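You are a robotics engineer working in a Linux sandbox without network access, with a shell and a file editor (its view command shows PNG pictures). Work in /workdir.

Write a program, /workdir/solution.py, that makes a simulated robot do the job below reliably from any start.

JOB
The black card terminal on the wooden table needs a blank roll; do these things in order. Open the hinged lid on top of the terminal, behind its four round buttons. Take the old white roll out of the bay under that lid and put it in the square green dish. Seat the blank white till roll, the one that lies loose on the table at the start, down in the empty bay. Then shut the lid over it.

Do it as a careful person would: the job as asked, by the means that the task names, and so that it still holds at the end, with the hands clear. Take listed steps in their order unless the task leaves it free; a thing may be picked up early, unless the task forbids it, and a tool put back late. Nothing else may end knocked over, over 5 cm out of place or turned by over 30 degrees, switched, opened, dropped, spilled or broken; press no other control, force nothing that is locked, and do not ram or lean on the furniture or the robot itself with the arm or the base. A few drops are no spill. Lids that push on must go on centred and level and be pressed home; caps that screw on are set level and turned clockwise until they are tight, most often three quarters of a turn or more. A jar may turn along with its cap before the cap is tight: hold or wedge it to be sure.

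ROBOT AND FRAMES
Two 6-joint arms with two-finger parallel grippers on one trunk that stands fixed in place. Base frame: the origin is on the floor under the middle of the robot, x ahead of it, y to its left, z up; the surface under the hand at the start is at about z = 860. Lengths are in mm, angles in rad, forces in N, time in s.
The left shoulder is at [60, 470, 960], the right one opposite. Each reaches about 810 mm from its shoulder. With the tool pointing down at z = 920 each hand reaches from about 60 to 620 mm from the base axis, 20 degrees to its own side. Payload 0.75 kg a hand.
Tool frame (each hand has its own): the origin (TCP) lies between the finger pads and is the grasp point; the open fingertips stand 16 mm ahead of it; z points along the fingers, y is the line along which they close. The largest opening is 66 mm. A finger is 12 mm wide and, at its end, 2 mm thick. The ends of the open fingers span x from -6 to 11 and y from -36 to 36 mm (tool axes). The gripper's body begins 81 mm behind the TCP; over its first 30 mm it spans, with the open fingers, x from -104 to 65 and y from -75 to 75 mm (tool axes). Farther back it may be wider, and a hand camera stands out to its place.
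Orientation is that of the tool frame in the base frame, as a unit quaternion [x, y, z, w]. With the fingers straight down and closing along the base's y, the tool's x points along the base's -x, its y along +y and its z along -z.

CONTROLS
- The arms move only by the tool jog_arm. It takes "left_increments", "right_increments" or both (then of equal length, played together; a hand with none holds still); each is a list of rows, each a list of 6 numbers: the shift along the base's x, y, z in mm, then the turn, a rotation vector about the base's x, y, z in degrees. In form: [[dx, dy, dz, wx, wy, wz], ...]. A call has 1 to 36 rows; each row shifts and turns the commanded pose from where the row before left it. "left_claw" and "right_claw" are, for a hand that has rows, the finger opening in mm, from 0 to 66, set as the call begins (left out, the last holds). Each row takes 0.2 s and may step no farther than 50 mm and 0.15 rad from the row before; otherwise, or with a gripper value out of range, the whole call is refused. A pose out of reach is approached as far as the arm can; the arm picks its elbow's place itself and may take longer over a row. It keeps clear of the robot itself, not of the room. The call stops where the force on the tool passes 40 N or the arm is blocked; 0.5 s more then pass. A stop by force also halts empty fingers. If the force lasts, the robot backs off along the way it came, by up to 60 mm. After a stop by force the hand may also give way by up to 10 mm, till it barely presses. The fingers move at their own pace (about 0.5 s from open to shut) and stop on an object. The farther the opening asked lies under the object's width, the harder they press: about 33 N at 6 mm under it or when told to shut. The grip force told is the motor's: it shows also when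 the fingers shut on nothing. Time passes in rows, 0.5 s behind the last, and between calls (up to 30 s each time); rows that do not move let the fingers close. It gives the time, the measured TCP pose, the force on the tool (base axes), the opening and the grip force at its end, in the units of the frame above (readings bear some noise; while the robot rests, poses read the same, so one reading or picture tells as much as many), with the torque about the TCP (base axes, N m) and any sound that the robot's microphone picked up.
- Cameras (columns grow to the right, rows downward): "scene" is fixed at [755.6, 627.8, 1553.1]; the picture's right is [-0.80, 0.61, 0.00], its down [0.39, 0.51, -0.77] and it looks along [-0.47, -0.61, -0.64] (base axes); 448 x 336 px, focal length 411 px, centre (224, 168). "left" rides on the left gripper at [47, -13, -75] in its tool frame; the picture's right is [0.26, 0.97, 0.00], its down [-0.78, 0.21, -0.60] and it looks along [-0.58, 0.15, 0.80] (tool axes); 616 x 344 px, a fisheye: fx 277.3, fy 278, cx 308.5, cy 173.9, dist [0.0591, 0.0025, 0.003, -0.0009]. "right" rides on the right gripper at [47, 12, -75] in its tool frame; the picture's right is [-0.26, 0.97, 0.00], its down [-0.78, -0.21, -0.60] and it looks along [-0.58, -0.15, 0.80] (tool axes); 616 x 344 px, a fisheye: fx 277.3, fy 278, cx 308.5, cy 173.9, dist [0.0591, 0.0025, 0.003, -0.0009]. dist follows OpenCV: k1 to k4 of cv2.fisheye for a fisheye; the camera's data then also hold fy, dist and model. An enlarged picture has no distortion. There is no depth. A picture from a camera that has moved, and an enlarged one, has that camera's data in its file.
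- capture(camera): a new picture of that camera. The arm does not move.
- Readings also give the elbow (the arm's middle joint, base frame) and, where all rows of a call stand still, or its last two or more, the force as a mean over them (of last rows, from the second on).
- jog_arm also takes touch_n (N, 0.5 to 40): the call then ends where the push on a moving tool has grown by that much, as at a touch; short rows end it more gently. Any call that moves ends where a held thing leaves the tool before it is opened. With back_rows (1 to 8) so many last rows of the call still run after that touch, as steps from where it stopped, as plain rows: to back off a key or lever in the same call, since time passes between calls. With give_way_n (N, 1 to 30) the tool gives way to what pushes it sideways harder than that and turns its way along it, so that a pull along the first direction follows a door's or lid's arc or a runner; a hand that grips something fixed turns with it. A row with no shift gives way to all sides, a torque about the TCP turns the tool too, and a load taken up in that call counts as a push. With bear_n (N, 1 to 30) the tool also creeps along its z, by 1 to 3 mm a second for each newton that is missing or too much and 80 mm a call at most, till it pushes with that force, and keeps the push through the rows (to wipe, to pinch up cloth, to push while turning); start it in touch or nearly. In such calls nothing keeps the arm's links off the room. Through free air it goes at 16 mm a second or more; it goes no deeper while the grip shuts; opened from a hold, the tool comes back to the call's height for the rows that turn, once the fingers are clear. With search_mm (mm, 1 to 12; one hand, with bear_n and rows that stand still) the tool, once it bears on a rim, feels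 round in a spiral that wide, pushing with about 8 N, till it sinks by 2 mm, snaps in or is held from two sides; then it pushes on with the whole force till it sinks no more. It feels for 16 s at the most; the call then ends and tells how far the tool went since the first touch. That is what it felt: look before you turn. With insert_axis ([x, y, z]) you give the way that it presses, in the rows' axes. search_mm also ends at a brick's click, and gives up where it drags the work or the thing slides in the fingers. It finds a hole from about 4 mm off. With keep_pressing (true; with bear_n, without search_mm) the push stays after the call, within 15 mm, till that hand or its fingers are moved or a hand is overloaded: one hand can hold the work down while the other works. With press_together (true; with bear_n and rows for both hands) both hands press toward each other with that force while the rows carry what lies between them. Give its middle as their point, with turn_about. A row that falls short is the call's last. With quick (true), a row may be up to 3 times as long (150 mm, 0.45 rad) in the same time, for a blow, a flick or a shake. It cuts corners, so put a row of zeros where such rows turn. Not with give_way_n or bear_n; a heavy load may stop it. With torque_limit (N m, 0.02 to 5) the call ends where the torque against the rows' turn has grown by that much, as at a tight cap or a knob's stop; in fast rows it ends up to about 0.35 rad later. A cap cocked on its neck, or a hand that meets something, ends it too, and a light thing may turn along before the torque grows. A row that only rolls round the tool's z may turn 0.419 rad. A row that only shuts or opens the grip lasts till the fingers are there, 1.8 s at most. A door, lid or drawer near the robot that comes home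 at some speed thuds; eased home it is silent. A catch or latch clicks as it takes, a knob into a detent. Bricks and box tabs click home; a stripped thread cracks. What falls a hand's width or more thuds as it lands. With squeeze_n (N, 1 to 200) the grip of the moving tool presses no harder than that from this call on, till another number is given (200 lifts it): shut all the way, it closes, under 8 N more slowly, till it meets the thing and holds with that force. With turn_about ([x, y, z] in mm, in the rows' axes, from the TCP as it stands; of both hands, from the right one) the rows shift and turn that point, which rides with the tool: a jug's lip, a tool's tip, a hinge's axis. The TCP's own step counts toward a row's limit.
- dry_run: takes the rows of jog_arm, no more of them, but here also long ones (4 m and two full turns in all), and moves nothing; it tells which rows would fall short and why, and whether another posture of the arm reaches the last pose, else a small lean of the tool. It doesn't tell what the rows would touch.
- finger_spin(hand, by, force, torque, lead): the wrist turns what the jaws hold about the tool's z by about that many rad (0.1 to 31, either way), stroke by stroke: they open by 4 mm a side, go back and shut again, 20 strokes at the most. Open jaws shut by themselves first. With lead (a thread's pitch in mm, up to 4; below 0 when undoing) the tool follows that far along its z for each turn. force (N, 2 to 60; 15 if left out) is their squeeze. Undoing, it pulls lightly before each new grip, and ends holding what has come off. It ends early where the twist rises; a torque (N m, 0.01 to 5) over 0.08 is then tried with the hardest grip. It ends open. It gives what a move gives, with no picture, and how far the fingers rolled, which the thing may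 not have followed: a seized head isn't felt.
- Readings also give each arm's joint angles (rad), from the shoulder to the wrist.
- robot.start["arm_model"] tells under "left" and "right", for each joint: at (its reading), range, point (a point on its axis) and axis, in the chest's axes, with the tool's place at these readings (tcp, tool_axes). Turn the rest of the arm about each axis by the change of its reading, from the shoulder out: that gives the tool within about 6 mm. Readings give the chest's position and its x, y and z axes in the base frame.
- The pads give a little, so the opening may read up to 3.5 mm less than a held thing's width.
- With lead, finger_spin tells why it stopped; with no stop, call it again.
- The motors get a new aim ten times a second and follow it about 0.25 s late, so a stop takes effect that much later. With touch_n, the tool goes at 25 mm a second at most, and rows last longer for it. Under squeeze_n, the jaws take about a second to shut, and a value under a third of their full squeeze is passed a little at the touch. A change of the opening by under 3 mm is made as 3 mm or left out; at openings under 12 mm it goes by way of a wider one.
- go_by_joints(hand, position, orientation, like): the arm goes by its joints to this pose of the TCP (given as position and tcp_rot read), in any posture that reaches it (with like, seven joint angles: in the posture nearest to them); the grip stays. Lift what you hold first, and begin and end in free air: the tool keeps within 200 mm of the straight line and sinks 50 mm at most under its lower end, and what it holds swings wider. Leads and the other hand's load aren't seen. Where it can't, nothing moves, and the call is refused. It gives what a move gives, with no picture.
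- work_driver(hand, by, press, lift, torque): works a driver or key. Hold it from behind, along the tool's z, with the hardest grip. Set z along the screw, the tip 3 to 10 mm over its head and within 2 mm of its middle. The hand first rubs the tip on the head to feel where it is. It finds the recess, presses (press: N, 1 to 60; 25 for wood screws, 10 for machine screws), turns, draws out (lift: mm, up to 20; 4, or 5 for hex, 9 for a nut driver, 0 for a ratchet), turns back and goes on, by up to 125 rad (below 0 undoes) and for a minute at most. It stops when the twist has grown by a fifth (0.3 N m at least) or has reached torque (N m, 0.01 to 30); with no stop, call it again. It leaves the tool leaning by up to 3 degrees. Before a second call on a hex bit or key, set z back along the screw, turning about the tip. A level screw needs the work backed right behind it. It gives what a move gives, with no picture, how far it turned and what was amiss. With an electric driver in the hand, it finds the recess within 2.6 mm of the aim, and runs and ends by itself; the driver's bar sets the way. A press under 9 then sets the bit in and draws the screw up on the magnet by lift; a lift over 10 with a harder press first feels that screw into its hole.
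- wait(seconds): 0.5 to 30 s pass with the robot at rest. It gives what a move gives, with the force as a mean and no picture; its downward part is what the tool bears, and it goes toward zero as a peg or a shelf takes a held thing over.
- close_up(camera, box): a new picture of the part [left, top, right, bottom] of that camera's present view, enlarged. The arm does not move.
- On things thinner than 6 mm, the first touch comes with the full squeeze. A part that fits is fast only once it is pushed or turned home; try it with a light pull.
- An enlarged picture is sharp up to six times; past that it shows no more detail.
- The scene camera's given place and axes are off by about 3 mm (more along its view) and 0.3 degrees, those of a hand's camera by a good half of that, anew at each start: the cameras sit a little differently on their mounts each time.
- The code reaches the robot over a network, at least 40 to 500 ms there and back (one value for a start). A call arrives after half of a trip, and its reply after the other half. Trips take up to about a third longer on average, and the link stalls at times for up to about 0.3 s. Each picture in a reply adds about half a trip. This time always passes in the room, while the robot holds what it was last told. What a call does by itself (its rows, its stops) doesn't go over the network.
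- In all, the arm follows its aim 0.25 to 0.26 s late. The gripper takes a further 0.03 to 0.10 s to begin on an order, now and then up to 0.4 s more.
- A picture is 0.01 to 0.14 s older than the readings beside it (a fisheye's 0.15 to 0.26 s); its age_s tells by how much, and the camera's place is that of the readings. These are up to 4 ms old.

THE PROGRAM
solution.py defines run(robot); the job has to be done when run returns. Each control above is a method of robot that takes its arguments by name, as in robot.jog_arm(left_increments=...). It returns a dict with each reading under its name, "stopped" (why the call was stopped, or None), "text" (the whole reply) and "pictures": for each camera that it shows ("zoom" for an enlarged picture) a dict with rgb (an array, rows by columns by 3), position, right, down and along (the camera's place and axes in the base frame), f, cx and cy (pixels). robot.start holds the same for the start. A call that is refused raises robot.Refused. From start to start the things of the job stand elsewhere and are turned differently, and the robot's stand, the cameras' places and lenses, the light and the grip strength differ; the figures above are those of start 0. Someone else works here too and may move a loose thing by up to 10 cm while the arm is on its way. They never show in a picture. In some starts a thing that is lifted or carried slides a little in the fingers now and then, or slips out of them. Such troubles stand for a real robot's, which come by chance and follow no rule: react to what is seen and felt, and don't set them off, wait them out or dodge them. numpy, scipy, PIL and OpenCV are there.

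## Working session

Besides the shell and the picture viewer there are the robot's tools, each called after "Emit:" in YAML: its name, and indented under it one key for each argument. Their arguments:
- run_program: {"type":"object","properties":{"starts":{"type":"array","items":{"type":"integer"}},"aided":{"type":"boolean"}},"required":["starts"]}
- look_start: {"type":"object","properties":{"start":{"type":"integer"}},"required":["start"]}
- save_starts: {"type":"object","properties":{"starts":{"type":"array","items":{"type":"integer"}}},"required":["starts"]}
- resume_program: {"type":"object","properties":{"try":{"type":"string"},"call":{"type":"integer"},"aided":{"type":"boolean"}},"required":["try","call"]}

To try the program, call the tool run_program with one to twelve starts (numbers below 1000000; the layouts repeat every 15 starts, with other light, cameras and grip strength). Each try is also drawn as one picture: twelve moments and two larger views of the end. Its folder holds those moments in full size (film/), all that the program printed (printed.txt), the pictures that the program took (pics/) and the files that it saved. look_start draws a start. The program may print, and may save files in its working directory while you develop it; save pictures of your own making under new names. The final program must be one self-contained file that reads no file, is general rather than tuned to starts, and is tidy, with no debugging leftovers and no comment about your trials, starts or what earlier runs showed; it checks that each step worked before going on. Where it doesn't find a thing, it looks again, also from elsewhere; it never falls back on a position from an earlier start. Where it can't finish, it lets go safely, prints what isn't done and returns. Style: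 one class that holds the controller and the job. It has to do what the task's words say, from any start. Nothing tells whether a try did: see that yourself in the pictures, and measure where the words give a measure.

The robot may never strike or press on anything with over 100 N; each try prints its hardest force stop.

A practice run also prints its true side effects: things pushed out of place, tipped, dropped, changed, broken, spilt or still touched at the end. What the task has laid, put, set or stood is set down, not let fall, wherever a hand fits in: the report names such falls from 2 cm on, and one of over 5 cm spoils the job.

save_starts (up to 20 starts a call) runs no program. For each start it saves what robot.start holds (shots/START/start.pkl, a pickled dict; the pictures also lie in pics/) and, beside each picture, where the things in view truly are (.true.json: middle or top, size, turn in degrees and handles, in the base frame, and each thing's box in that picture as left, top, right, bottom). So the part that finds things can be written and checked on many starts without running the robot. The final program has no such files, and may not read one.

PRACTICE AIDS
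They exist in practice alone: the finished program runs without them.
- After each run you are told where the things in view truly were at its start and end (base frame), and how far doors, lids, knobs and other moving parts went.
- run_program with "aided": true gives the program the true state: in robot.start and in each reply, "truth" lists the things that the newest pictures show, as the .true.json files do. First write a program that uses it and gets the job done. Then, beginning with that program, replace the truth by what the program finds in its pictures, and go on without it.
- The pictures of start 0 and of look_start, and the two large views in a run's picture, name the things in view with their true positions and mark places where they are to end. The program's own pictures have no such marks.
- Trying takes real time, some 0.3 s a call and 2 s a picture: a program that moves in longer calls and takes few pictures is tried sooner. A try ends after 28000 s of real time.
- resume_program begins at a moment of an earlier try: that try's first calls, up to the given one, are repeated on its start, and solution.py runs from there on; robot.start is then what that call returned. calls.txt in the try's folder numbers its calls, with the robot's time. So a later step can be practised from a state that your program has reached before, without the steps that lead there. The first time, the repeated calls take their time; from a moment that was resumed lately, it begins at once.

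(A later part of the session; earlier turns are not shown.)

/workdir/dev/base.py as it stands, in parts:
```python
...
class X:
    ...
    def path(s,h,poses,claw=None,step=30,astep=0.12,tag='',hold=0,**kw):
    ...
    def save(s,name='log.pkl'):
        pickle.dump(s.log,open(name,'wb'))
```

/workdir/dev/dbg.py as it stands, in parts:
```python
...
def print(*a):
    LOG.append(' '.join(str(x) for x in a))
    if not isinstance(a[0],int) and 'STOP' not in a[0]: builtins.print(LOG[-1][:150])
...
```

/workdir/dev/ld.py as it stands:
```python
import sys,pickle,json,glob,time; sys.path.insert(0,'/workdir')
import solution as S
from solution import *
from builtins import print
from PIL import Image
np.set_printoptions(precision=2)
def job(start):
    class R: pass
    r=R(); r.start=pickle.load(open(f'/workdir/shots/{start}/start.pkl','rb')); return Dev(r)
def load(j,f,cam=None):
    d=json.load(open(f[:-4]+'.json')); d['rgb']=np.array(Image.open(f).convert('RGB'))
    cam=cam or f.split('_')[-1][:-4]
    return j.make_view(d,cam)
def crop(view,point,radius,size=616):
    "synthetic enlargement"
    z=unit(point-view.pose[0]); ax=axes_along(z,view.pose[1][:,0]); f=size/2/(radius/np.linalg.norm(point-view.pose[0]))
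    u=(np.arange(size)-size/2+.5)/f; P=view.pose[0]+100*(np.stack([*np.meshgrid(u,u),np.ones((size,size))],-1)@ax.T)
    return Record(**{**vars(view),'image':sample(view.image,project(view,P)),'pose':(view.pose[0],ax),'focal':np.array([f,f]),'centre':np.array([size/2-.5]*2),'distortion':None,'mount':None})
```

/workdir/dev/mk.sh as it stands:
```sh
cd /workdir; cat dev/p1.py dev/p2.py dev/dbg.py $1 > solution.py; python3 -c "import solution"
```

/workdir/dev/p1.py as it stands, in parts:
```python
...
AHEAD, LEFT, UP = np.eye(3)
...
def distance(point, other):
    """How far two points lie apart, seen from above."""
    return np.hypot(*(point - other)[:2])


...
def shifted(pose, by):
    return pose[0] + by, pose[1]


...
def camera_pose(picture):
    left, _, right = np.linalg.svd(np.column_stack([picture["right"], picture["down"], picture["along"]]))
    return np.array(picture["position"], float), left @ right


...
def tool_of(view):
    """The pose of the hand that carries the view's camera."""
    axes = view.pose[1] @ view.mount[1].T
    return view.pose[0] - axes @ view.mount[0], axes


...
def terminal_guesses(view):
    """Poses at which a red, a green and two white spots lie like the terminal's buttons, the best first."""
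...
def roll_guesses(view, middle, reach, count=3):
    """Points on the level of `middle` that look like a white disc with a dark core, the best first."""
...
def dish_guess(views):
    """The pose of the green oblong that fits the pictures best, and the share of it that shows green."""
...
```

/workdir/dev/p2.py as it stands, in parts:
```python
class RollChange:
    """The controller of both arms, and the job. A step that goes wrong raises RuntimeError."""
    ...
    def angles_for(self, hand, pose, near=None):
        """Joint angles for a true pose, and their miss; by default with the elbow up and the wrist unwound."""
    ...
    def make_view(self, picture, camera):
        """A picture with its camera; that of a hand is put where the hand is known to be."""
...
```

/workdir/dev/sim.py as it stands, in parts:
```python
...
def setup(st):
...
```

Emit:
save_starts:
  starts: [500,501,502,503,504,505,506,507,508,509,510,511,512,513,514,515,516,517,518,519]

```text
shots/500: start.pkl, pics/000_scene.true.json, pics/000_right.true.json, pics/000_left.true.json
shots/501: start.pkl, pics/000_scene.true.json, pics/000_right.true.json, pics/000_left.true.json
shots/502: start.pkl, pics/000_scene.true.json, pics/000_right.true.json, pics/000_left.true.json
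shots/503: start.pkl, pics/000_scene.true.json, pics/000_right.true.json, pics/000_left.true.json
shots/504: start.pkl, pics/000_scene.true.json, pics/000_right.true.json, pics/000_left.true.json
shots/505: start.pkl, pics/000_scene.true.json, pics/000_right.true.json, pics/000_left.true.json
shots/506: start.pkl, pics/000_scene.true.json, pics/000_right.true.json, pics/000_left.true.json
shots/507: start.pkl, pics/000_scene.true.json, pics/000_right.true.json, pics/000_left.true.json
shots/508: start.pkl, pics/000_scene.true.json, pics/000_right.true.json, pics/000_left.true.json
shots/509: start.pkl, pics/000_scene.true.json, pics/000_right.true.json, pics/000_left.true.json
shots/510: start.pkl, pics/000_scene.true.json, pics/000_right.true.json, pics/000_left.true.json
shots/511: start.pkl, pics/000_scene.true.json, pics/000_right.true.json, pics/000_left.true.json
shots/512: start.pkl, pics/000_scene.true.json, pics/000_right.true.json, pics/000_left.true.json
shots/513: start.pkl, pics/000_scene.true.json, pics/000_right.true.json, pics/000_left.true.json
shots/514: start.pkl, pics/000_scene.true.json, pics/000_right.true.json, pics/000_left.true.json
shots/515: start.pkl, pics/000_scene.true.json, pics/000_right.true.json, pics/000_left.true.json
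shots/516: start.pkl, pics/000_scene.true.json, pics/000_right.true.json, pics/000_left.true.json
shots/517: start.pkl, pics/000_scene.true.json, pics/000_right.true.json, pics/000_left.true.json
shots/518: start.pkl, pics/000_scene.true.json, pics/000_right.true.json, pics/000_left.true.json
shots/519: start.pkl, pics/000_scene.true.json, pics/000_right.true.json, pics/000_left.true.json
```

Emit:
save_starts:
  starts: [520,521,522,523,524,525,526,527,528,529,530,531,532,533,534,535,536,537,538,539]

```text
shots/520: start.pkl, pics/000_scene.true.json, pics/000_right.true.json, pics/000_left.true.json
shots/521: start.pkl, pics/000_scene.true.json, pics/000_right.true.json, pics/000_left.true.json
shots/522: start.pkl, pics/000_scene.true.json, pics/000_right.true.json, pics/000_left.true.json
shots/523: start.pkl, pics/000_scene.true.json, pics/000_right.true.json, pics/000_left.true.json
shots/524: start.pkl, pics/000_scene.true.json, pics/000_right.true.json, pics/000_left.true.json
shots/525: start.pkl, pics/000_scene.true.json, pics/000_right.true.json, pics/000_left.true.json
shots/526: start.pkl, pics/000_scene.true.json, pics/000_right.true.json, pics/000_left.true.json
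shots/527: start.pkl, pics/000_scene.true.json, pics/000_right.true.json, pics/000_left.true.json
shots/528: start.pkl, pics/000_scene.true.json, pics/000_right.true.json, pics/000_left.true.json
shots/529: start.pkl, pics/000_scene.true.json, pics/000_right.true.json, pics/000_left.true.json
shots/530: start.pkl, pics/000_scene.true.json, pics/000_right.true.json, pics/000_left.true.json
shots/531: start.pkl, pics/000_scene.true.json, pics/000_right.true.json, pics/000_left.true.json
shots/532: start.pkl, pics/000_scene.true.json, pics/000_right.true.json, pics/000_left.true.json
shots/533: start.pkl, pics/000_scene.true.json, pics/000_right.true.json, pics/000_left.true.json
shots/534: start.pkl, pics/000_scene.true.json, pics/000_right.true.json, pics/000_left.true.json
shots/535: start.pkl, pics/000_scene.true.json, pics/000_right.true.json, pics/000_left.true.json
shots/536: start.pkl, pics/000_scene.true.json, pics/000_right.true.json, pics/000_left.true.json
shots/537: start.pkl, pics/000_scene.true.json, pics/000_right.true.json, pics/000_left.true.json
shots/538: start.pkl, pics/000_scene.true.json, pics/000_right.true.json, pics/000_left.true.json
shots/539: start.pkl, pics/000_scene.true.json, pics/000_right.true.json, pics/000_left.true.json
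```

```bash
cd /workdir && ls shots/500 shots/500/pics; cat > dev/e17.py <<'E'
import sys,pickle,json,glob
sys.path.insert(0,'/workdir')
import numpy as np, solution as S
from types import SimpleNamespace as N
np.set_printoptions(precision=0,suppress=True)
for st in range(500,540):
    start=pickle.load(open(f'shots/{st}/start.pkl','rb'))
    T={}
    for f in glob.glob(f'shots/{st}/pics/*.true.json'):
        d=json.load(open(f)); d=d if isinstance(d,list) else d.get('things',d)
        for t in d: T.setdefault(t['name'],t)
    j=S.RollChange(N(start=start)); v=j.make_view(start['pictures']['scene'],'scene')
    g=S.terminal_guesses(v); bay=np.array(T['card terminal lid']['centre'])+[3,-1,0]
    td=[round(S.distance(x[0],bay)) for x in g]
    d,sh=S.dish_guess([v]); dd=S.distance(d[0],np.array(T['foam dish']['centre']))
    r=S.roll_guesses(v,S.WORKSPACE+40*S.UP,520,5); rd=[round(S.distance(x,np.array(T['till roll']['centre']))) for x in r]
    print(st,'term',td,'dish',round(dd),round(float(sh),2),'roll',rd,'mean',v.image.mean((0,1)))
E
python3 dev/e17.py
```

```text
shots/500:
pics
start.pkl

shots/500/pics:
000_left.json
000_left.png
000_left.true.json
000_right.json
000_right.png
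000_right.true.json
000_scene.json
000_scene.png
000_scene.true.json
500 term [5] dish 6 0.98 roll [5, 368, 434, 249, 388] mean [106. 103.  89.]
501 term [] dish 2 0.93 roll [559, 239, 519, 537] mean [122. 103.  75.]
502 term [6] dish 3 0.98 roll [6, 309, 463, 158] mean [109.  97.  77.]
503 term [11] dish 8 0.95 roll [305, 11, 177, 870, 447] mean [135. 117.  91.]
504 term [7] dish 7 0.96 roll [283, 531, 192, 157, 689] mean [137. 119.  99.]
505 term [13] dish 12 0.99 roll [17, 545, 355, 221, 842] mean [114.  99.  73.]
506 term [7, 276] dish 7 0.99 roll [5, 724, 298, 302, 92] mean [109.  92.  72.]
507 term [6] dish 3 0.96 roll [6, 421, 339, 192, 481] mean [131. 122.  98.]
508 term [6] dish 2 0.93 roll [537, 820, 190, 627, 199] mean [159. 124.  88.]
509 term [5] dish 7 0.97 roll [4, 314, 205, 288] mean [131. 118.  95.]
510 term [5] dish 4 0.95 roll [6, 353, 238] mean [125. 110.  83.]
511 term [7] dish 12 0.95 roll [8, 219, 347, 935, 907] mean [143. 118.  86.]
512 term [4] dish 3 0.91 roll [499, 7, 279, 603, 163] mean [161. 142. 114.]
513 term [4] dish 4 0.97 roll [301, 4, 831, 209, 855] mean [145. 131. 107.]
514 term [12] dish 9 0.97 roll [338, 757, 9, 796, 614] mean [146. 129. 102.]
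515 term [5] dish 2 0.98 roll [6, 258, 248, 420, 342] mean [125. 109.  86.]
516 term [4] dish 12 0.96 roll [4, 268, 278, 104, 525] mean [140. 118.  86.]
517 term [3] dish 10 0.58 roll [4, 310, 383, 458, 347] mean [120. 105.  84.]
518 term [8] dish 9 0.97 roll [8, 305, 204, 303, 381] mean [131. 115.  93.]
519 term [2] dish 1 0.97 roll [1, 287, 151, 623, 181] mean [122. 110.  93.]
520 term [4] dish 1 0.96 roll [369, 2, 225, 330] mean [133. 113.  87.]
521 term [4, 326] dish 8 0.83 roll [2, 305, 657, 285, 216] mean [123. 102.  77.]
522 term [8] dish 8 0.98 roll [9, 817, 347, 161, 300] mean [129. 110.  88.]
523 term [9] dish 13 0.97 roll [349, 12, 232, 397] mean [140. 118.  91.]
524 term [6] dish 6 0.97 roll [7, 312, 344, 210, 811] mean [125. 104.  79.]
525 term [2] dish 4 0.95 roll [9, 353, 242, 229] mean [117. 104.  80.]
526 term [3] dish 4 0.94 roll [3, 351, 211] mean [128. 119.  99.]
527 term [4] dish 6 0.95 roll [271, 168, 6, 467] mean [156. 124.  93.]
528 term [8] dish 4 0.92 roll [8, 305, 183] mean [118. 106.  85.]
529 term [5, 289] dish 6 0.98 roll [4, 414, 357, 651, 907] mean [155. 136. 110.]
530 term [7] dish 6 0.98 roll [14, 381, 416, 256, 728] mean [145. 127.  99.]
531 term [12] dish 12 0.91 roll [548, 13, 258, 217] mean [160. 135. 100.]
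532 term [4] dish 5 0.97 roll [5, 159, 470, 460] mean [113.  99.  73.]
533 term [7] dish 9 0.97 roll [10] mean [136. 116.  85.]
534 term [7] dish 4 0.96 roll [4, 435] mean [146. 129.  99.]
535 term [7] dish 16 0.81 roll [4, 369, 429, 367, 157] mean [124.  99.  73.]
536 term [11] dish 16 0.98 roll [11, 297, 97, 214, 281] mean [137. 118.  90.]
537 term [5] dish 4 0.99 roll [6, 307, 149, 425, 538] mean [125. 111.  82.]
538 term [7] dish 4 0.93 roll [7, 875, 754, 357, 172] mean [114.  97.  73.]
539 term [15] dish 9 0.33 roll [7, 374, 330, 179, 213] mean [158. 135. 103.]
```

```bash
cd /workdir && python3 -c "
from PIL import Image
W=Image.new('RGB',(1620,810))
for i,s in enumerate([501,504,508,539,517,535]):
    W.paste(Image.open(f'shots/{s}/pics/000_scene.png').convert('RGB').resize((538,403),Image.LANCZOS),(i%3*540,i//3*405))
W.save('dev/m.png')"
```

```text
(no output)
```

View /workdir/dev/m.png

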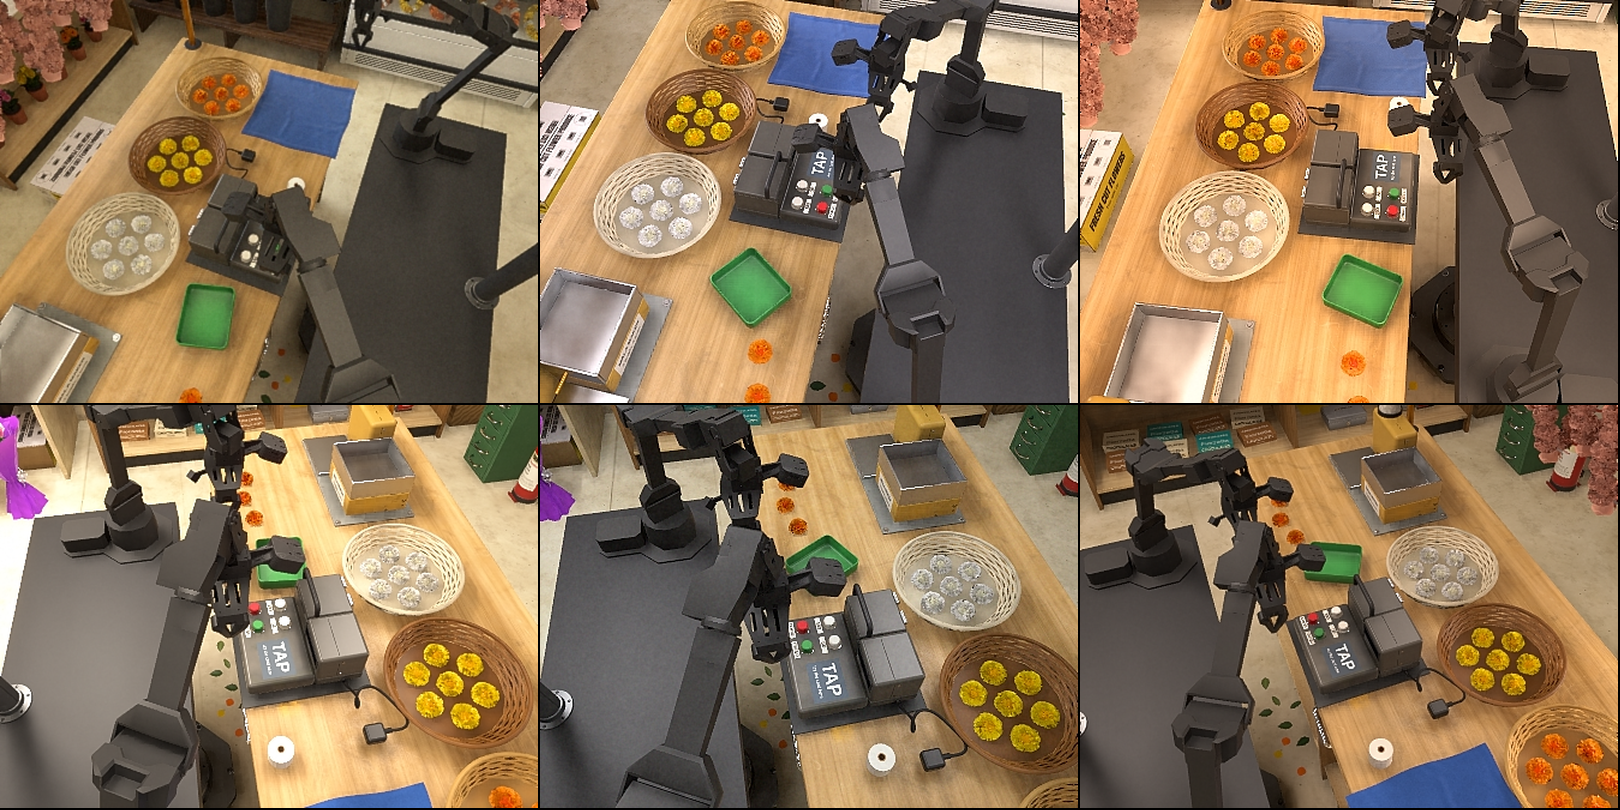

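Emit:
run_program:
  starts: [1001,2347,3918,4455,5102,6789]

```text
start 1001: the program ran to its end; ended at 328 s after 197 calls; force stops 0; side effects: none; picture: runs/032_start1001/film.png
truly, at the start (base frame, mm): card terminal lid middle [494.0, 76.0, 962.0], turned to -0.0 degrees (shut 0.0, open 100.0); foam dish middle [408.0, 293.0, 877.0], turned 48.0 degrees; till roll middle [388.0, -203.0, 880.0], turned 82.0 degrees; card terminal cancel button middle [345.0, 100.0, 921.0], slid to -0.0 (shut 0.0, open 6.0); card terminal hundred button middle [405.0, 100.0, 921.0], slid to -0.0 (shut 0.0, open 6.0); card terminal enter button middle [345.0, 50.0, 921.0], slid to -0.0 (shut 0.0, open 6.0); card terminal fifty button middle [405.0, 50.0, 921.0], slid to -0.0 (shut 0.0, open 6.0); microfibre cloth middle [439.0, -479.0, 863.0], its own corners [[613.0, -639.0, 863.0], [598.0, -317.0, 863.0], [276.0, -325.0, 861.0], [290.0, -648.0, 863.0]], 100% lying open; card terminal middle [425.0, 20.0, 915.0], turned -90.0 degrees; marigold head middle [399.0, 450.0, 874.0], turned 90.0 degrees; card terminal plug middle [530.0, -220.0, 881.0], turned 90.0 degrees
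truly, at the end (base frame, mm): card terminal lid middle [487.0, 86.0, 962.0], turned to -0.0 degrees (shut 0.0, open 100.0); till roll middle [412.0, 298.0, 884.0], turned -13.0 degrees; foam dish middle [411.0, 291.0, 877.0], turned 48.0 degrees; till roll middle [489.0, 84.0, 918.0], turned 71.0 degrees; card terminal cancel button middle [337.0, 103.0, 921.0], slid to -0.0 (shut 0.0, open 6.0); card terminal enter button middle [339.0, 53.0, 921.0], slid to -0.0 (shut 0.0, open 6.0); card terminal hundred button middle [397.0, 106.0, 921.0], slid to -0.0 (shut 0.0, open 6.0); card terminal fifty button middle [399.0, 56.0, 921.0], slid to -0.0 (shut 0.0, open 6.0); marigold head middle [399.0, 450.0, 874.0], turned 90.0 degrees; card terminal middle [420.0, 26.0, 915.0], turned -88.0 degrees; card terminal plug middle [530.0, -220.0, 881.0], turned 91.0 degrees; microfibre cloth middle [439.0, -479.0, 863.0], its own corners [[613.0, -639.0, 863.0], [598.0, -317.0, 863.0], [276.0, -325.0, 861.0], [290.0, -648.0, 863.0]], 100% lying open
truly, parts that move: card terminal lid turns from 0 (shut) to 100 (open) degrees: -0 at the start, -0 to 100 on the way, -0 at the end; card terminal cancel button slides from 0 (shut) to 6 (open) mm: -0 at the start, -0 to -0 on the way, -0 at the end; card terminal hundred button slides from 0 (shut) to 6 (open) mm: -0 at the start, -0 to -0 on the way, -0 at the end; card terminal enter button slides from 0 (shut) to 6 (open) mm: -0 at the start, -0 to -0 on the way, -0 at the end; card terminal fifty button slides from 0 (shut) to 6 (open) mm: -0 at the start, -0 to -0 on the way, -0 at the end; garland table tissue drawer slides from 0 (shut) to 330 (open) mm: 0 at the start, 0 to 0 on the way, 0 at the end; garland table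 hook drawer slides from 0 (shut) to 330 (open) mm: 0 at the start, 0 to 0 on the way, 0 at the end
Trouble with the roll: the roll has been moved
Done: the old roll is in the dish, the blank one is in the bay, and the lid is shut.

start 2347: the program ran to its end; ended at 279 s after 158 calls; force stops 0; side effects: none; picture: runs/032_start2347/film.png
truly, at the start (base frame, mm): card terminal lid middle [494.0, 27.0, 962.0], turned to -0.0 degrees (shut 0.0, open 100.0); foam dish middle [432.0, 245.0, 877.0], turned -151.0 degrees; till roll middle [437.0, -249.0, 880.0], turned -176.0 degrees; card terminal cancel button middle [345.0, 50.0, 921.0], slid to -0.0 (shut 0.0, open 6.0); card terminal enter button middle [345.0, 0.0, 921.0], slid to -0.0 (shut 0.0, open 6.0); card terminal hundred button middle [405.0, 50.0, 921.0], slid to -0.0 (shut 0.0, open 6.0); card terminal fifty button middle [405.0, 0.0, 921.0], slid to -0.0 (shut 0.0, open 6.0); card terminal middle [425.0, -30.0, 915.0], turned -90.0 degrees; card terminal cord middle [546.0, -210.0, 898.0]; card terminal plug middle [530.0, -270.0, 881.0], turned 90.0 degrees; marigold head middle [399.0, 400.0, 874.0], turned 90.0 degrees
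truly, at the end (base frame, mm): card terminal lid middle [490.0, 32.0, 962.0], turned to -0.0 degrees (shut 0.0, open 100.0); till roll middle [433.0, 240.0, 884.0], turned -24.0 degrees; foam dish middle [433.0, 243.0, 877.0], turned -151.0 degrees; till roll middle [494.0, 30.0, 918.0], turned -99.0 degrees; card terminal cancel button middle [340.0, 52.0, 921.0], slid to -0.0 (shut 0.0, open 6.0); card terminal enter button middle [342.0, 2.0, 921.0], slid to -0.0 (shut 0.0, open 6.0); card terminal hundred button middle [400.0, 54.0, 921.0], slid to -0.0 (shut 0.0, open 6.0); marigold head middle [399.0, 400.0, 874.0], turned 90.0 degrees; card terminal fifty button middle [401.0, 4.0, 921.0], slid to -0.0 (shut 0.0, open 6.0); card terminal middle [422.0, -26.0, 915.0], turned -88.0 degrees; card terminal plug middle [530.0, -270.0, 881.0], turned 91.0 degrees; marigold head middle [379.0, 490.0, 874.0], turned 140.0 degrees; card terminal cord middle [546.0, -207.0, 898.0]
truly, parts that move: card terminal lid turns from 0 (shut) to 100 (open) degrees: -0 at the start, -0 to 99.3 on the way, -0 at the end; card terminal cancel button slides from 0 (shut) to 6 (open) mm: -0 at the start, -0 to -0 on the way, -0 at the end; card terminal enter button slides from 0 (shut) to 6 (open) mm: -0 at the start, -0 to -0 on the way, -0 at the end; card terminal hundred button slides from 0 (shut) to 6 (open) mm: -0 at the start, -0 to -0 on the way, -0 at the end; card terminal fifty button slides from 0 (shut) to 6 (open) mm: -0 at the start, -0 to -0 on the way, -0 at the end; garland table tissue drawer slides from 0 (shut) to 330 (open) mm: 0 at the start, 0 to 0 on the way, 0 at the end; garland table hook drawer slides from 0 (shut) to 330 (open) mm: 0 at the start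, 0 to 0 on the way, 0 at the end
Done: the old roll is in the dish, the blank one is in the bay, and the lid is shut.

start 3918: the program ran to its end; ended at 334 s after 156 calls; force stops 0; side effects: none; picture: runs/032_start3918/film.png
truly, at the start (base frame, mm): card terminal lid middle [494.0, 26.0, 962.0], turned to -0.0 degrees (shut 0.0, open 100.0); foam dish middle [413.0, 240.0, 877.0], turned -80.0 degrees; till roll middle [330.0, -253.0, 880.0], turned -168.0 degrees; card terminal cancel button middle [345.0, 50.0, 921.0], slid to -0.0 (shut 0.0, open 6.0); card terminal enter button middle [345.0, 0.0, 921.0], slid to -0.0 (shut 0.0, open 6.0); card terminal fifty button middle [405.0, 0.0, 921.0], slid to -0.0 (shut 0.0, open 6.0); card terminal hundred button middle [405.0, 50.0, 921.0], slid to -0.0 (shut 0.0, open 6.0); card terminal middle [425.0, -30.0, 915.0], turned -90.0 degrees; card terminal cord middle [546.0, -210.0, 898.0]; card terminal plug middle [530.0, -270.0, 881.0], turned 90.0 degrees; marigold head middle [399.0, 400.0, 874.0], turned 90.0 degrees
truly, at the end (base frame, mm): card terminal lid middle [493.0, 29.0, 962.0], turned to -0.0 degrees (shut 0.0, open 100.0); till roll middle [413.0, 239.0, 884.0], turned -29.0 degrees; foam dish middle [413.0, 240.0, 877.0], turned -80.0 degrees; till roll middle [496.0, 30.0, 918.0], turned -102.0 degrees; card terminal cancel button middle [344.0, 51.0, 921.0], slid to -0.0 (shut 0.0, open 6.0); card terminal enter button middle [344.0, 1.0, 921.0], slid to -0.0 (shut 0.0, open 6.0); card terminal hundred button middle [404.0, 52.0, 921.0], slid to -0.0 (shut 0.0, open 6.0); marigold head middle [399.0, 400.0, 874.0], turned 90.0 degrees; card terminal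 fifty button middle [404.0, 2.0, 921.0], slid to -0.0 (shut 0.0, open 6.0); card terminal middle [425.0, -28.0, 915.0], turned -90.0 degrees; card terminal plug middle [530.0, -270.0, 881.0], turned 90.0 degrees; card terminal cord middle [546.0, -209.0, 898.0]
truly, parts that move: card terminal lid turns from 0 (shut) to 100 (open) degrees: -0 at the start, -0 to 100 on the way, -0 at the end; card terminal cancel button slides from 0 (shut) to 6 (open) mm: -0 at the start, -0 to -0 on the way, -0 at the end; card terminal enter button slides from 0 (shut) to 6 (open) mm: -0 at the start, -0 to -0 on the way, -0 at the end; card terminal fifty button slides from 0 (shut) to 6 (open) mm: -0 at the start, -0 to -0 on the way, -0 at the end; card terminal hundred button slides from 0 (shut) to 6 (open) mm: -0 at the start, -0 to -0 on the way, -0 at the end; garland table tissue drawer slides from 0 (shut) to 330 (open) mm: 0 at the start, 0 to 0 on the way, 0 at the end; garland table hook drawer slides from 0 (shut) to 330 (open) mm: 0 at the start, 0 to 0 on the way, 0 at the end
Done: the old roll is in the dish, the blank one is in the bay, and the lid is shut.

start 4455: the program ran to its end; ended at 346 s after 159 calls; force stops 0; side effects: none; picture: runs/032_start4455/film.png
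truly, at the start (base frame, mm): card terminal lid middle [494.0, 76.0, 962.0], turned to -0.0 degrees (shut 0.0, open 100.0); foam dish middle [478.0, 286.0, 877.0], turned 92.0 degrees; till roll middle [342.0, -251.0, 880.0], turned 180.0 degrees; card terminal cancel button middle [345.0, 100.0, 921.0], slid to -0.0 (shut 0.0, open 6.0); card terminal hundred button middle [405.0, 100.0, 921.0], slid to -0.0 (shut 0.0, open 6.0); card terminal enter button middle [345.0, 50.0, 921.0], slid to -0.0 (shut 0.0, open 6.0); card terminal fifty button middle [405.0, 50.0, 921.0], slid to -0.0 (shut 0.0, open 6.0); card terminal middle [425.0, 20.0, 915.0], turned -90.0 degrees; card terminal cord middle [546.0, -160.0, 898.0]; card terminal plug middle [530.0, -220.0, 881.0], turned 90.0 degrees; marigold head middle [399.0, 450.0, 874.0], turned 90.0 degrees
truly, at the end (base frame, mm): card terminal lid middle [491.0, 81.0, 962.0], turned to -0.0 degrees (shut 0.0, open 100.0); till roll middle [477.0, 283.0, 884.0], turned -18.0 degrees; foam dish middle [480.0, 285.0, 877.0], turned 92.0 degrees; till roll middle [494.0, 78.0, 918.0], turned -144.0 degrees; card terminal cancel button middle [342.0, 102.0, 921.0], slid to -0.0 (shut 0.0, open 6.0); card terminal enter button middle [343.0, 52.0, 921.0], slid to -0.0 (shut 0.0, open 6.0); card terminal hundred button middle [402.0, 103.0, 921.0], slid to -0.0 (shut 0.0, open 6.0); card terminal fifty button middle [403.0, 53.0, 921.0], slid to -0.0 (shut 0.0, open 6.0); marigold head middle [399.0, 450.0, 874.0], turned 90.0 degrees; card terminal middle [423.0, 23.0, 915.0], turned -89.0 degrees; card terminal plug middle [530.0, -220.0, 881.0], turned 90.0 degrees; microfibre cloth middle [439.0, -479.0, 863.0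], its own corners [[613.0, -639.0, 863.0], [598.0, -317.0, 863.0], [276.0, -325.0, 861.0], [290.0, -648.0, 863.0]], 100% lying open; card terminal cord middle [546.0, -158.0, 898.0]
truly, parts that move: card terminal lid turns from 0 (shut) to 100 (open) degrees: -0 at the start, -0 to 100 on the way, -0 at the end; card terminal cancel button slides from 0 (shut) to 6 (open) mm: -0 at the start, -0 to -0 on the way, -0 at the end; card terminal hundred button slides from 0 (shut) to 6 (open) mm: -0 at the start, -0 to -0 on the way, -0 at the end; card terminal enter button slides from 0 (shut) to 6 (open) mm: -0 at the start, -0 to -0 on the way, -0 at the end; card terminal fifty button slides from 0 (shut) to 6 (open) mm: -0 at the start, -0 to -0 on the way, -0 at the end; garland table tissue drawer slides from 0 (shut) to 330 (open) mm: 0 at the start, 0 to 0 on the way, 0 at the end; garland table hook drawer slides from 0 (shut) to 330 (open) mm: 0 at the start, 0 to 0 on the way, 0 at the end; garland table seed drawer slides from 0 (shut) to 330 (open) mm: 0 at the start, 0 to 0 on the way, 0 at the end
Done: the old roll is in the dish, the blank one is in the bay, and the lid is shut.

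start 5102: the program ran to its end; ended at 161 s after 88 calls; force stops 0; side effects: none; picture: runs/032_start5102/film.png
truly, at the start (base frame, mm): card terminal lid middle [494.0, 126.0, 962.0], turned to -0.0 degrees (shut 0.0, open 100.0); foam dish middle [425.0, 345.0, 877.0], turned 171.0 degrees; till roll middle [331.0, -123.0, 880.0], turned -168.0 degrees; card terminal cancel button middle [345.0, 150.0, 921.0], slid to -0.0 (shut 0.0, open 6.0); card terminal enter button middle [345.0, 100.0, 921.0], slid to -0.0 (shut 0.0, open 6.0); card terminal hundred button middle [405.0, 150.0, 921.0], slid to -0.0 (shut 0.0, open 6.0); card terminal fifty button middle [405.0, 100.0, 921.0], slid to -0.0 (shut 0.0, open 6.0); microfibre cloth middle [439.0, -429.0, 863.0], its own corners [[613.0, -589.0, 863.0], [598.0, -267.0, 863.0], [276.0, -275.0, 861.0], [290.0, -598.0, 863.0]], 100% lying open; card terminal middle [425.0, 70.0, 915.0], turned -90.0 degrees; marigold head middle [399.0, 500.0, 874.0], turned 90.0 degrees
truly, at the end (base frame, mm): card terminal lid middle [558.0, 127.0, 1019.0], turned to 100.0 degrees (shut 0.0, open 100.0); till roll middle [427.0, 348.0, 884.0], turned -18.0 degrees; foam dish middle [426.0, 344.0, 877.0], turned 171.0 degrees; till roll middle [372.0, -197.0, 880.0], turned -168.0 degrees; card terminal roll bay top [497.0, 125.0, 898.0], turned -90.0 degrees; card terminal plug middle [530.0, -170.0, 881.0], turned 90.0 degrees; card terminal middle [425.0, 70.0, 915.0], turned -90.0 degrees; card terminal cord middle [546.0, -110.0, 898.0]; card terminal enter button middle [345.0, 100.0, 921.0], slid to -0.0 (shut 0.0, open 6.0); card terminal fifty button middle [405.0, 100.0,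 921.0], slid to -0.0 (shut 0.0, open 6.0); card terminal cancel button middle [345.0, 150.0, 921.0], slid to -0.0 (shut 0.0, open 6.0); garland table hook drawer middle [494.0, -51.0, 734.0], slid to 0.0 (shut 0.0, open 330.0); card terminal hundred button middle [405.0, 150.0, 921.0], slid to -0.0 (shut 0.0, open 6.0); microfibre cloth middle [439.0, -429.0, 863.0], its own corners [[613.0, -589.0, 863.0], [598.0, -267.0, 863.0], [276.0, -275.0, 861.0], [290.0, -598.0, 863.0]], 100% lying open; marigold head middle [668.0, -126.0, 879.0], turned -95.0 degrees; marigold head middle [668.0, -54.0, 879.0], turned -113.0 degrees
truly, parts that move: card terminal lid turns from 0 (shut) to 100 (open) degrees: -0 at the start, -0 to 100 on the way, 100 at the end; card terminal cancel button slides from 0 (shut) to 6 (open) mm: -0 at the start, -0 to -0 on the way, -0 at the end; card terminal enter button slides from 0 (shut) to 6 (open) mm: -0 at the start, -0 to -0 on the way, -0 at the end; card terminal hundred button slides from 0 (shut) to 6 (open) mm: -0 at the start, -0 to -0 on the way, -0 at the end; card terminal fifty button slides from 0 (shut) to 6 (open) mm: -0 at the start, -0 to -0 on the way, -0 at the end; garland table tissue drawer slides from 0 (shut) to 330 (open) mm: 0 at the start, 0 to 0 on the way, 0 at the end; garland table hook drawer slides from 0 (shut) to 330 (open) mm: 0 at the start, 0 to 0 on the way, 0 at the end
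Trouble with the roll: the roll isn't where it was
Trouble with the roll: the left arm can't go that way
Trouble with the roll: the left arm can't go that way
Trouble with the roll: the left arm can't go that way
Trouble with the roll: the left arm can't go that way
Trouble with the roll: the left arm can't go that way
Trouble with the roll: the left arm can't go that way
Trouble with the roll: the left arm can't go that way
The hands could not be taken clear: the left arm can't go that way
Stopped: the roll doesn't get into the bay. Not done: seat the blank roll; shut the lid; see that the old roll is still in the dish.

start 6789: the program ran to its end; ended at 233 s after 126 calls; force stops 0; side effects: none; picture: runs/032_start6789/film.png
truly, at the start (base frame, mm): card terminal lid middle [494.0, -24.0, 962.0], turned to -0.0 degrees (shut 0.0, open 100.0); foam dish middle [458.0, 217.0, 877.0], turned 145.0 degrees; till roll middle [417.0, -278.0, 880.0], turned 12.0 degrees; card terminal enter button middle [345.0, -50.0, 921.0], slid to -0.0 (shut 0.0, open 6.0); card terminal cancel button middle [345.0, 0.0, 921.0], slid to -0.0 (shut 0.0, open 6.0); card terminal fifty button middle [405.0, -50.0, 921.0], slid to -0.0 (shut 0.0, open 6.0); card terminal hundred button middle [405.0, 0.0, 921.0], slid to -0.0 (shut 0.0, open 6.0); card terminal middle [425.0, -80.0, 915.0], turned -90.0 degrees; marigold head middle [399.0, 350.0, 874.0], turned 90.0 degrees; card terminal cord middle [546.0, -260.0, 898.0]; card terminal plug middle [530.0, -320.0, 881.0], turned 90.0 degrees; marigold head middle [380.0, 440.0, 874.0], turned 140.0 degrees
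truly, at the end (base frame, mm): card terminal lid middle [493.0, -21.0, 962.0], turned to -0.0 degrees (shut 0.0, open 100.0); till roll middle [462.0, 218.0, 884.0], turned 8.0 degrees; foam dish middle [458.0, 217.0, 877.0], turned 145.0 degrees; till roll middle [494.0, -23.0, 918.0], turned -21.0 degrees; card terminal enter button middle [344.0, -49.0, 921.0], slid to -0.0 (shut 0.0, open 6.0); card terminal cancel button middle [344.0, 1.0, 921.0], slid to -0.0 (shut 0.0, open 6.0); card terminal fifty button middle [404.0, -48.0, 921.0], slid to -0.0 (shut 0.0, open 6.0); marigold head middle [399.0, 350.0, 874.0], turned 90.0 degrees; card terminal middle [424.0, -78.0, 915.0], turned -89.0 degrees; card terminal hundred button middle [404.0, 2.0, 921.0], slid to -0.0 (shut 0.0, open 6.0); marigold head middle [380.0, 440.0, 874.0], turned 140.0 degrees; card terminal plug middle [530.0, -320.0, 881.0], turned 90.0 degrees; card terminal cord middle [546.0, -258.0, 898.0]
truly, parts that move: card terminal lid turns from 0 (shut) to 100 (open) degrees: -0 at the start, -0 to 99.3 on the way, -0 at the end; card terminal enter button slides from 0 (shut) to 6 (open) mm: -0 at the start, -0 to -0 on the way, -0 at the end; card terminal cancel button slides from 0 (shut) to 6 (open) mm: -0 at the start, -0 to -0 on the way, -0 at the end; card terminal fifty button slides from 0 (shut) to 6 (open) mm: -0 at the start, -0 to -0 on the way, -0 at the end; card terminal hundred button slides from 0 (shut) to 6 (open) mm: -0 at the start, -0 to -0 on the way, -0 at the end; garland table tissue drawer slides from 0 (shut) to 330 (open) mm: 0 at the start, 0 to 0 on the way, 0 at the end; garland table hook drawer slides from 0 (shut) to 330 (open) mm: 0 at the start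, 0 to 0 on the way, 0 at the end
Done: the old roll is in the dish, the blank one is in the bay, and the lid is shut.
```

```bash
cd /workdir && ls runs/032_start5102; tail -14 runs/032_start5102/calls.txt | cut -c1-330; python3 -c "
import json,glob
for f in sorted(glob.glob('runs/032_start5102/pics/*left.json'))[-3:]: print(f,open(f).read()[:400].replace('\n','').replace('  ',''))"; cat dev/sim.py
```

```text
calls.txt
film
film.png
pics
printed.txt
solution.py
75 142.0 s capture
76 142.3 s close_up
77 145.0 s jog_arm
78 145.2 s capture
79 145.5 s close_up
80 145.8 s close_up
81 148.4 s jog_arm
82 150.2 s jog_arm
83 151.9 s jog_arm
84 153.6 s jog_arm
85 155.4 s jog_arm
86 157.1 s jog_arm
87 158.8 s jog_arm
88 160.6 s jog_arm
runs/032_start5102/pics/091_left.json {"position": [262.6, 167.1, 1067.5], "right": [0.4865, 0.8662, -0.1134], "down": [0.4975, -0.168, 0.8511], "along": [0.7182, -0.4706, -0.5126], "f": 277.3, "cx": 308.5, "cy": 173.9, "fy": 278.0, "dist": [0.0591, 0.0025, 0.003, -0.0009], "model": "fisheye", "age_s": 0.222}
runs/032_start5102/pics/093_left.json {"position": [266.8, -6.0, 1022.4], "right": [0.7898, 0.6011, -0.122], "down": [0.4003, -0.3545, 0.845], "along": [0.4647, -0.7162, -0.5206], "f": 277.3, "cx": 308.5, "cy": 173.9, "fy": 278.0, "dist": [0.0591, 0.0025, 0.003, -0.0009], "model": "fisheye", "age_s": 0.24}
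runs/032_start5102/pics/097_left.json {"position": [292.2, -54.7, 1002.3], "right": [0.789, 0.6018, -0.1241], "down": [0.3985, -0.3474, 0.8488], "along": [0.4677, -0.7191, -0.514], "f": 277.3, "cx": 308.5, "cy": 173.9, "fy": 278.0, "dist": [0.0591, 0.0025, 0.003, -0.0009], "model": "fisheye", "age_s": 0.231}
"offline kinematic robot: checks that paths can be planned"
from ld import *
class Fake:
    Refused=ValueError
    def __init__(s,st): s.start=pickle.load(open(f'/workdir/shots/{st}/start.pkl','rb')); s.n=0
def setup(st):
    j=Dev(Fake(st)); j.reading=dict(j.reading); j.say=lambda *a:None
    T={t['name']:t for t in json.load(open(f'/workdir/shots/{st}/pics/000_scene.true.json'))['things']}
    c=T['card terminal']['centre']; j.terminal=np.array([c[0]+72.5,c[1]+55,860]),np.eye(3); j.lid_angle=np.radians(97)
    j.dish=np.array([*T['foam dish']['centre'][:2],860]),turn(np.radians(T['foam dish']['yaw'])*UP)
    j.T=T; j.trace=[]
    def put(h,q):
        p,R=forward(j.arms[h],q)[0]; a=np.zeros(7); a[JOINTS]=q
        j.reading.update({h+'_position':p,h+'_tcp_rot':Rotation.from_matrix(R).as_quat(),h+'_joint angles':a})
    j.put_at=put
    def move(h,poses,step=30,claw=None,**k):
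        start=j.pose(h); q=j.read_angles(h); j.trace=[]
        for b,e in zip([start,*poses],poses):
            for p in between(b,e,step):
                q,miss=j.angles_for(h,p,q); j.trace.append((p[0],q,miss))
                if miss>50: raise RuntimeError('cannot')
        put(h,q); j.worst=max([t[2] for t in j.trace]+[0])
    j.move=move
    for h in SIDE: put(h,j.read_angles(h))
    return j
if __name__=='__main__':
    j=setup(0); h='right'; arm=j.arms[h]
    print(np.degrees(arm.limits))
    g=roll_grip(np.array([342,-251,970.]),np.radians(36),np.radians(12),17); j.put_at(h,j.angles_for(h,g)[0])
    arm.held=into_frame(g,[342,-251,970.]),g[1].T
    mid=from_frame(arm.held,[0,0,-20]); best=[]
    for s in (0,180):
        want=turn(np.radians(20+s)*UP)@turn(np.radians(60)*LEFT)
        for r in AROUND:
            ax=want@turn(r*UP)@arm.held[1].T; pose=(np.array([390,-200,896.])-ax@mid,ax)
            room=clearance(from_frame(pose,hand_points(66)),j.obstacles())
            if room>0 and j.elbow_bend(h,pose) and j.elbow_bend(h,shifted(pose,50*UP)): best.append((min(room,10)-np.linalg.norm(turn_between(j.pose(h)[1],ax)),pose))
    pose=max(best,key=lambda b:b[0])[1]; print(pose,j.angles_for(h,pose),j.read_angles(h))
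    try: j.travel(h,shifted(pose,40*UP))
    except RuntimeError as e: print(e)
    for t in j.trace: print(*t)
```

View /workdir/runs/032_start5102/film.png

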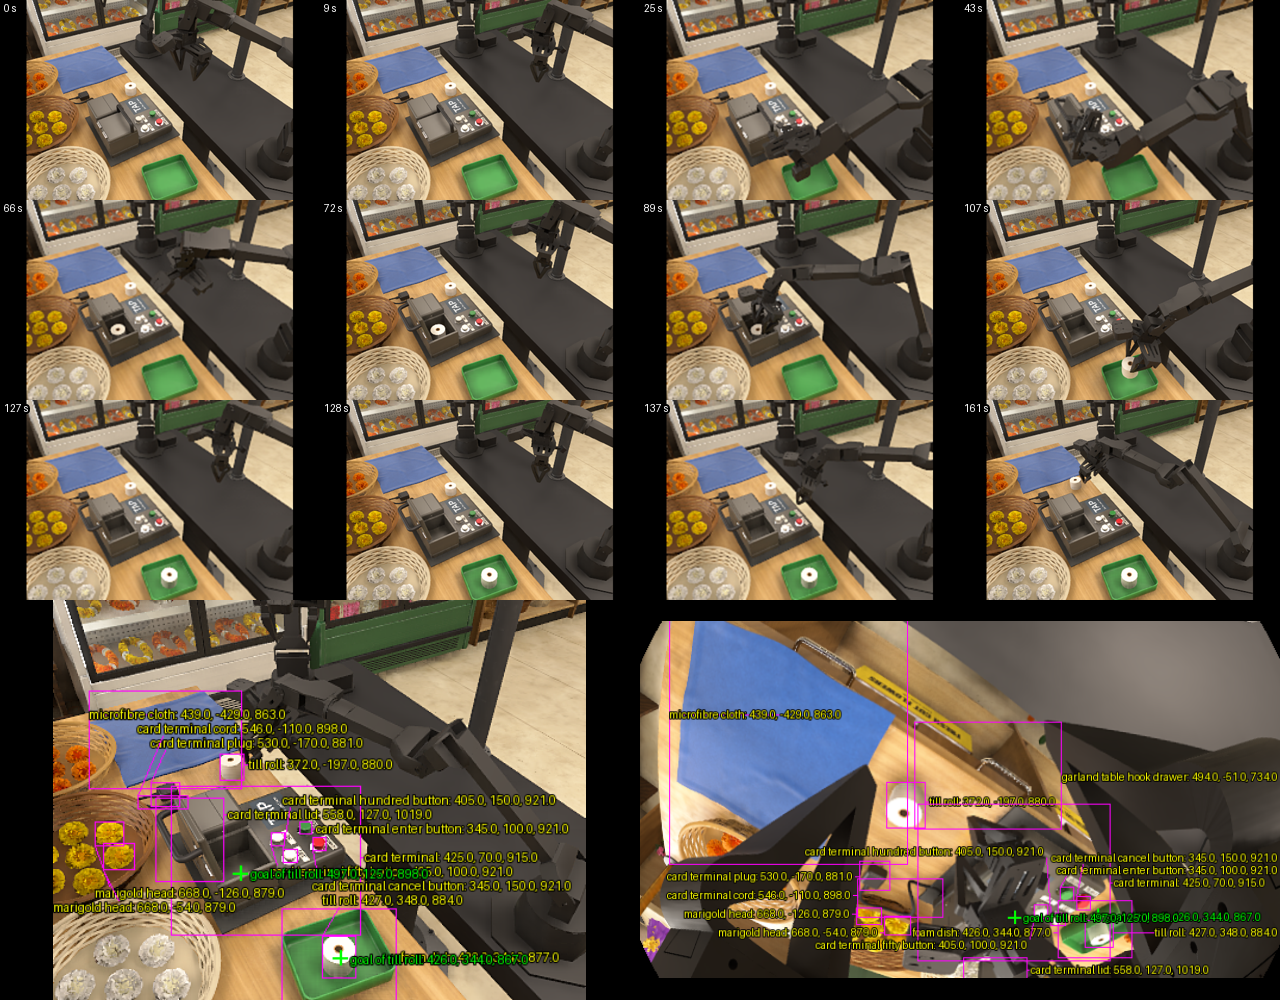

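```bash
cd /workdir && sh dev/mk.sh && cat dev/ld.py | head -12; cat > dev/e18.py <<'E'
from sim import *
j=setup(2); h='left'; arm=j.arms[h]
c=camera_pose(json.load(open('/workdir/runs/032_start5102/pics/097_left.json')))
tool=tool_of(Record(pose=c,mount=arm.mount)); q,m=j.angles_for(h,tool); print(tool[0],q.round(2).tolist(),m)
for dz in range(0,100,10):
    q,m=j.angles_for(h,shifted(tool,dz*UP),q); print(dz,q.round(2).tolist(),round(m,1))
E
cd dev && python3 e18.py
```

```text
import sys,pickle,json,glob,time; sys.path.insert(0,'/workdir')
import solution as S
from solution import *
from builtins import print
from PIL import Image
np.set_printoptions(precision=2)
def job(start):
    class R: pass
    r=R(); r.start=pickle.load(open(f'/workdir/shots/{start}/start.pkl','rb')); return Dev(r)
def load(j,f,cam=None):
    d=json.load(open(f[:-4]+'.json')); d['rgb']=np.array(Image.open(f).convert('RGB'))
    cam=cam or f.split('_')[-1][:-4]
[ 331.99 -116.41  952.2 ] [1.13, 0.88, 0.58, 0.04, 1.27, -0.03] 0.01406357282288945
0 [1.13, 0.88, 0.58, 0.04, 1.27, -0.03] 0.0
10 [1.13, 0.89, 0.53, 0.04, 1.32, -0.03] 0.0
20 [1.13, 0.91, 0.45, 0.04, 1.37, -0.03] 0.0
30 [1.13, 0.95, 0.35, 0.04, 1.44, -0.03] 0.0
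40 [1.13, 1.02, 0.25, 0.04, 1.54, -0.02] 31.6
50 [1.13, 1.05, 0.25, 0.04, 1.61, -0.02] 71.6
60 [1.13, 1.07, 0.25, 0.04, 1.67, -0.02] 104.9
70 [1.13, 1.09, 0.25, 0.04, 1.74, -0.02] 136.2
80 [1.13, 1.11, 0.25, 0.04, 1.81, -0.01] 168.2
90 [1.13, 1.13, 0.25, 0.04, 1.9, -0.01] 204.8
```

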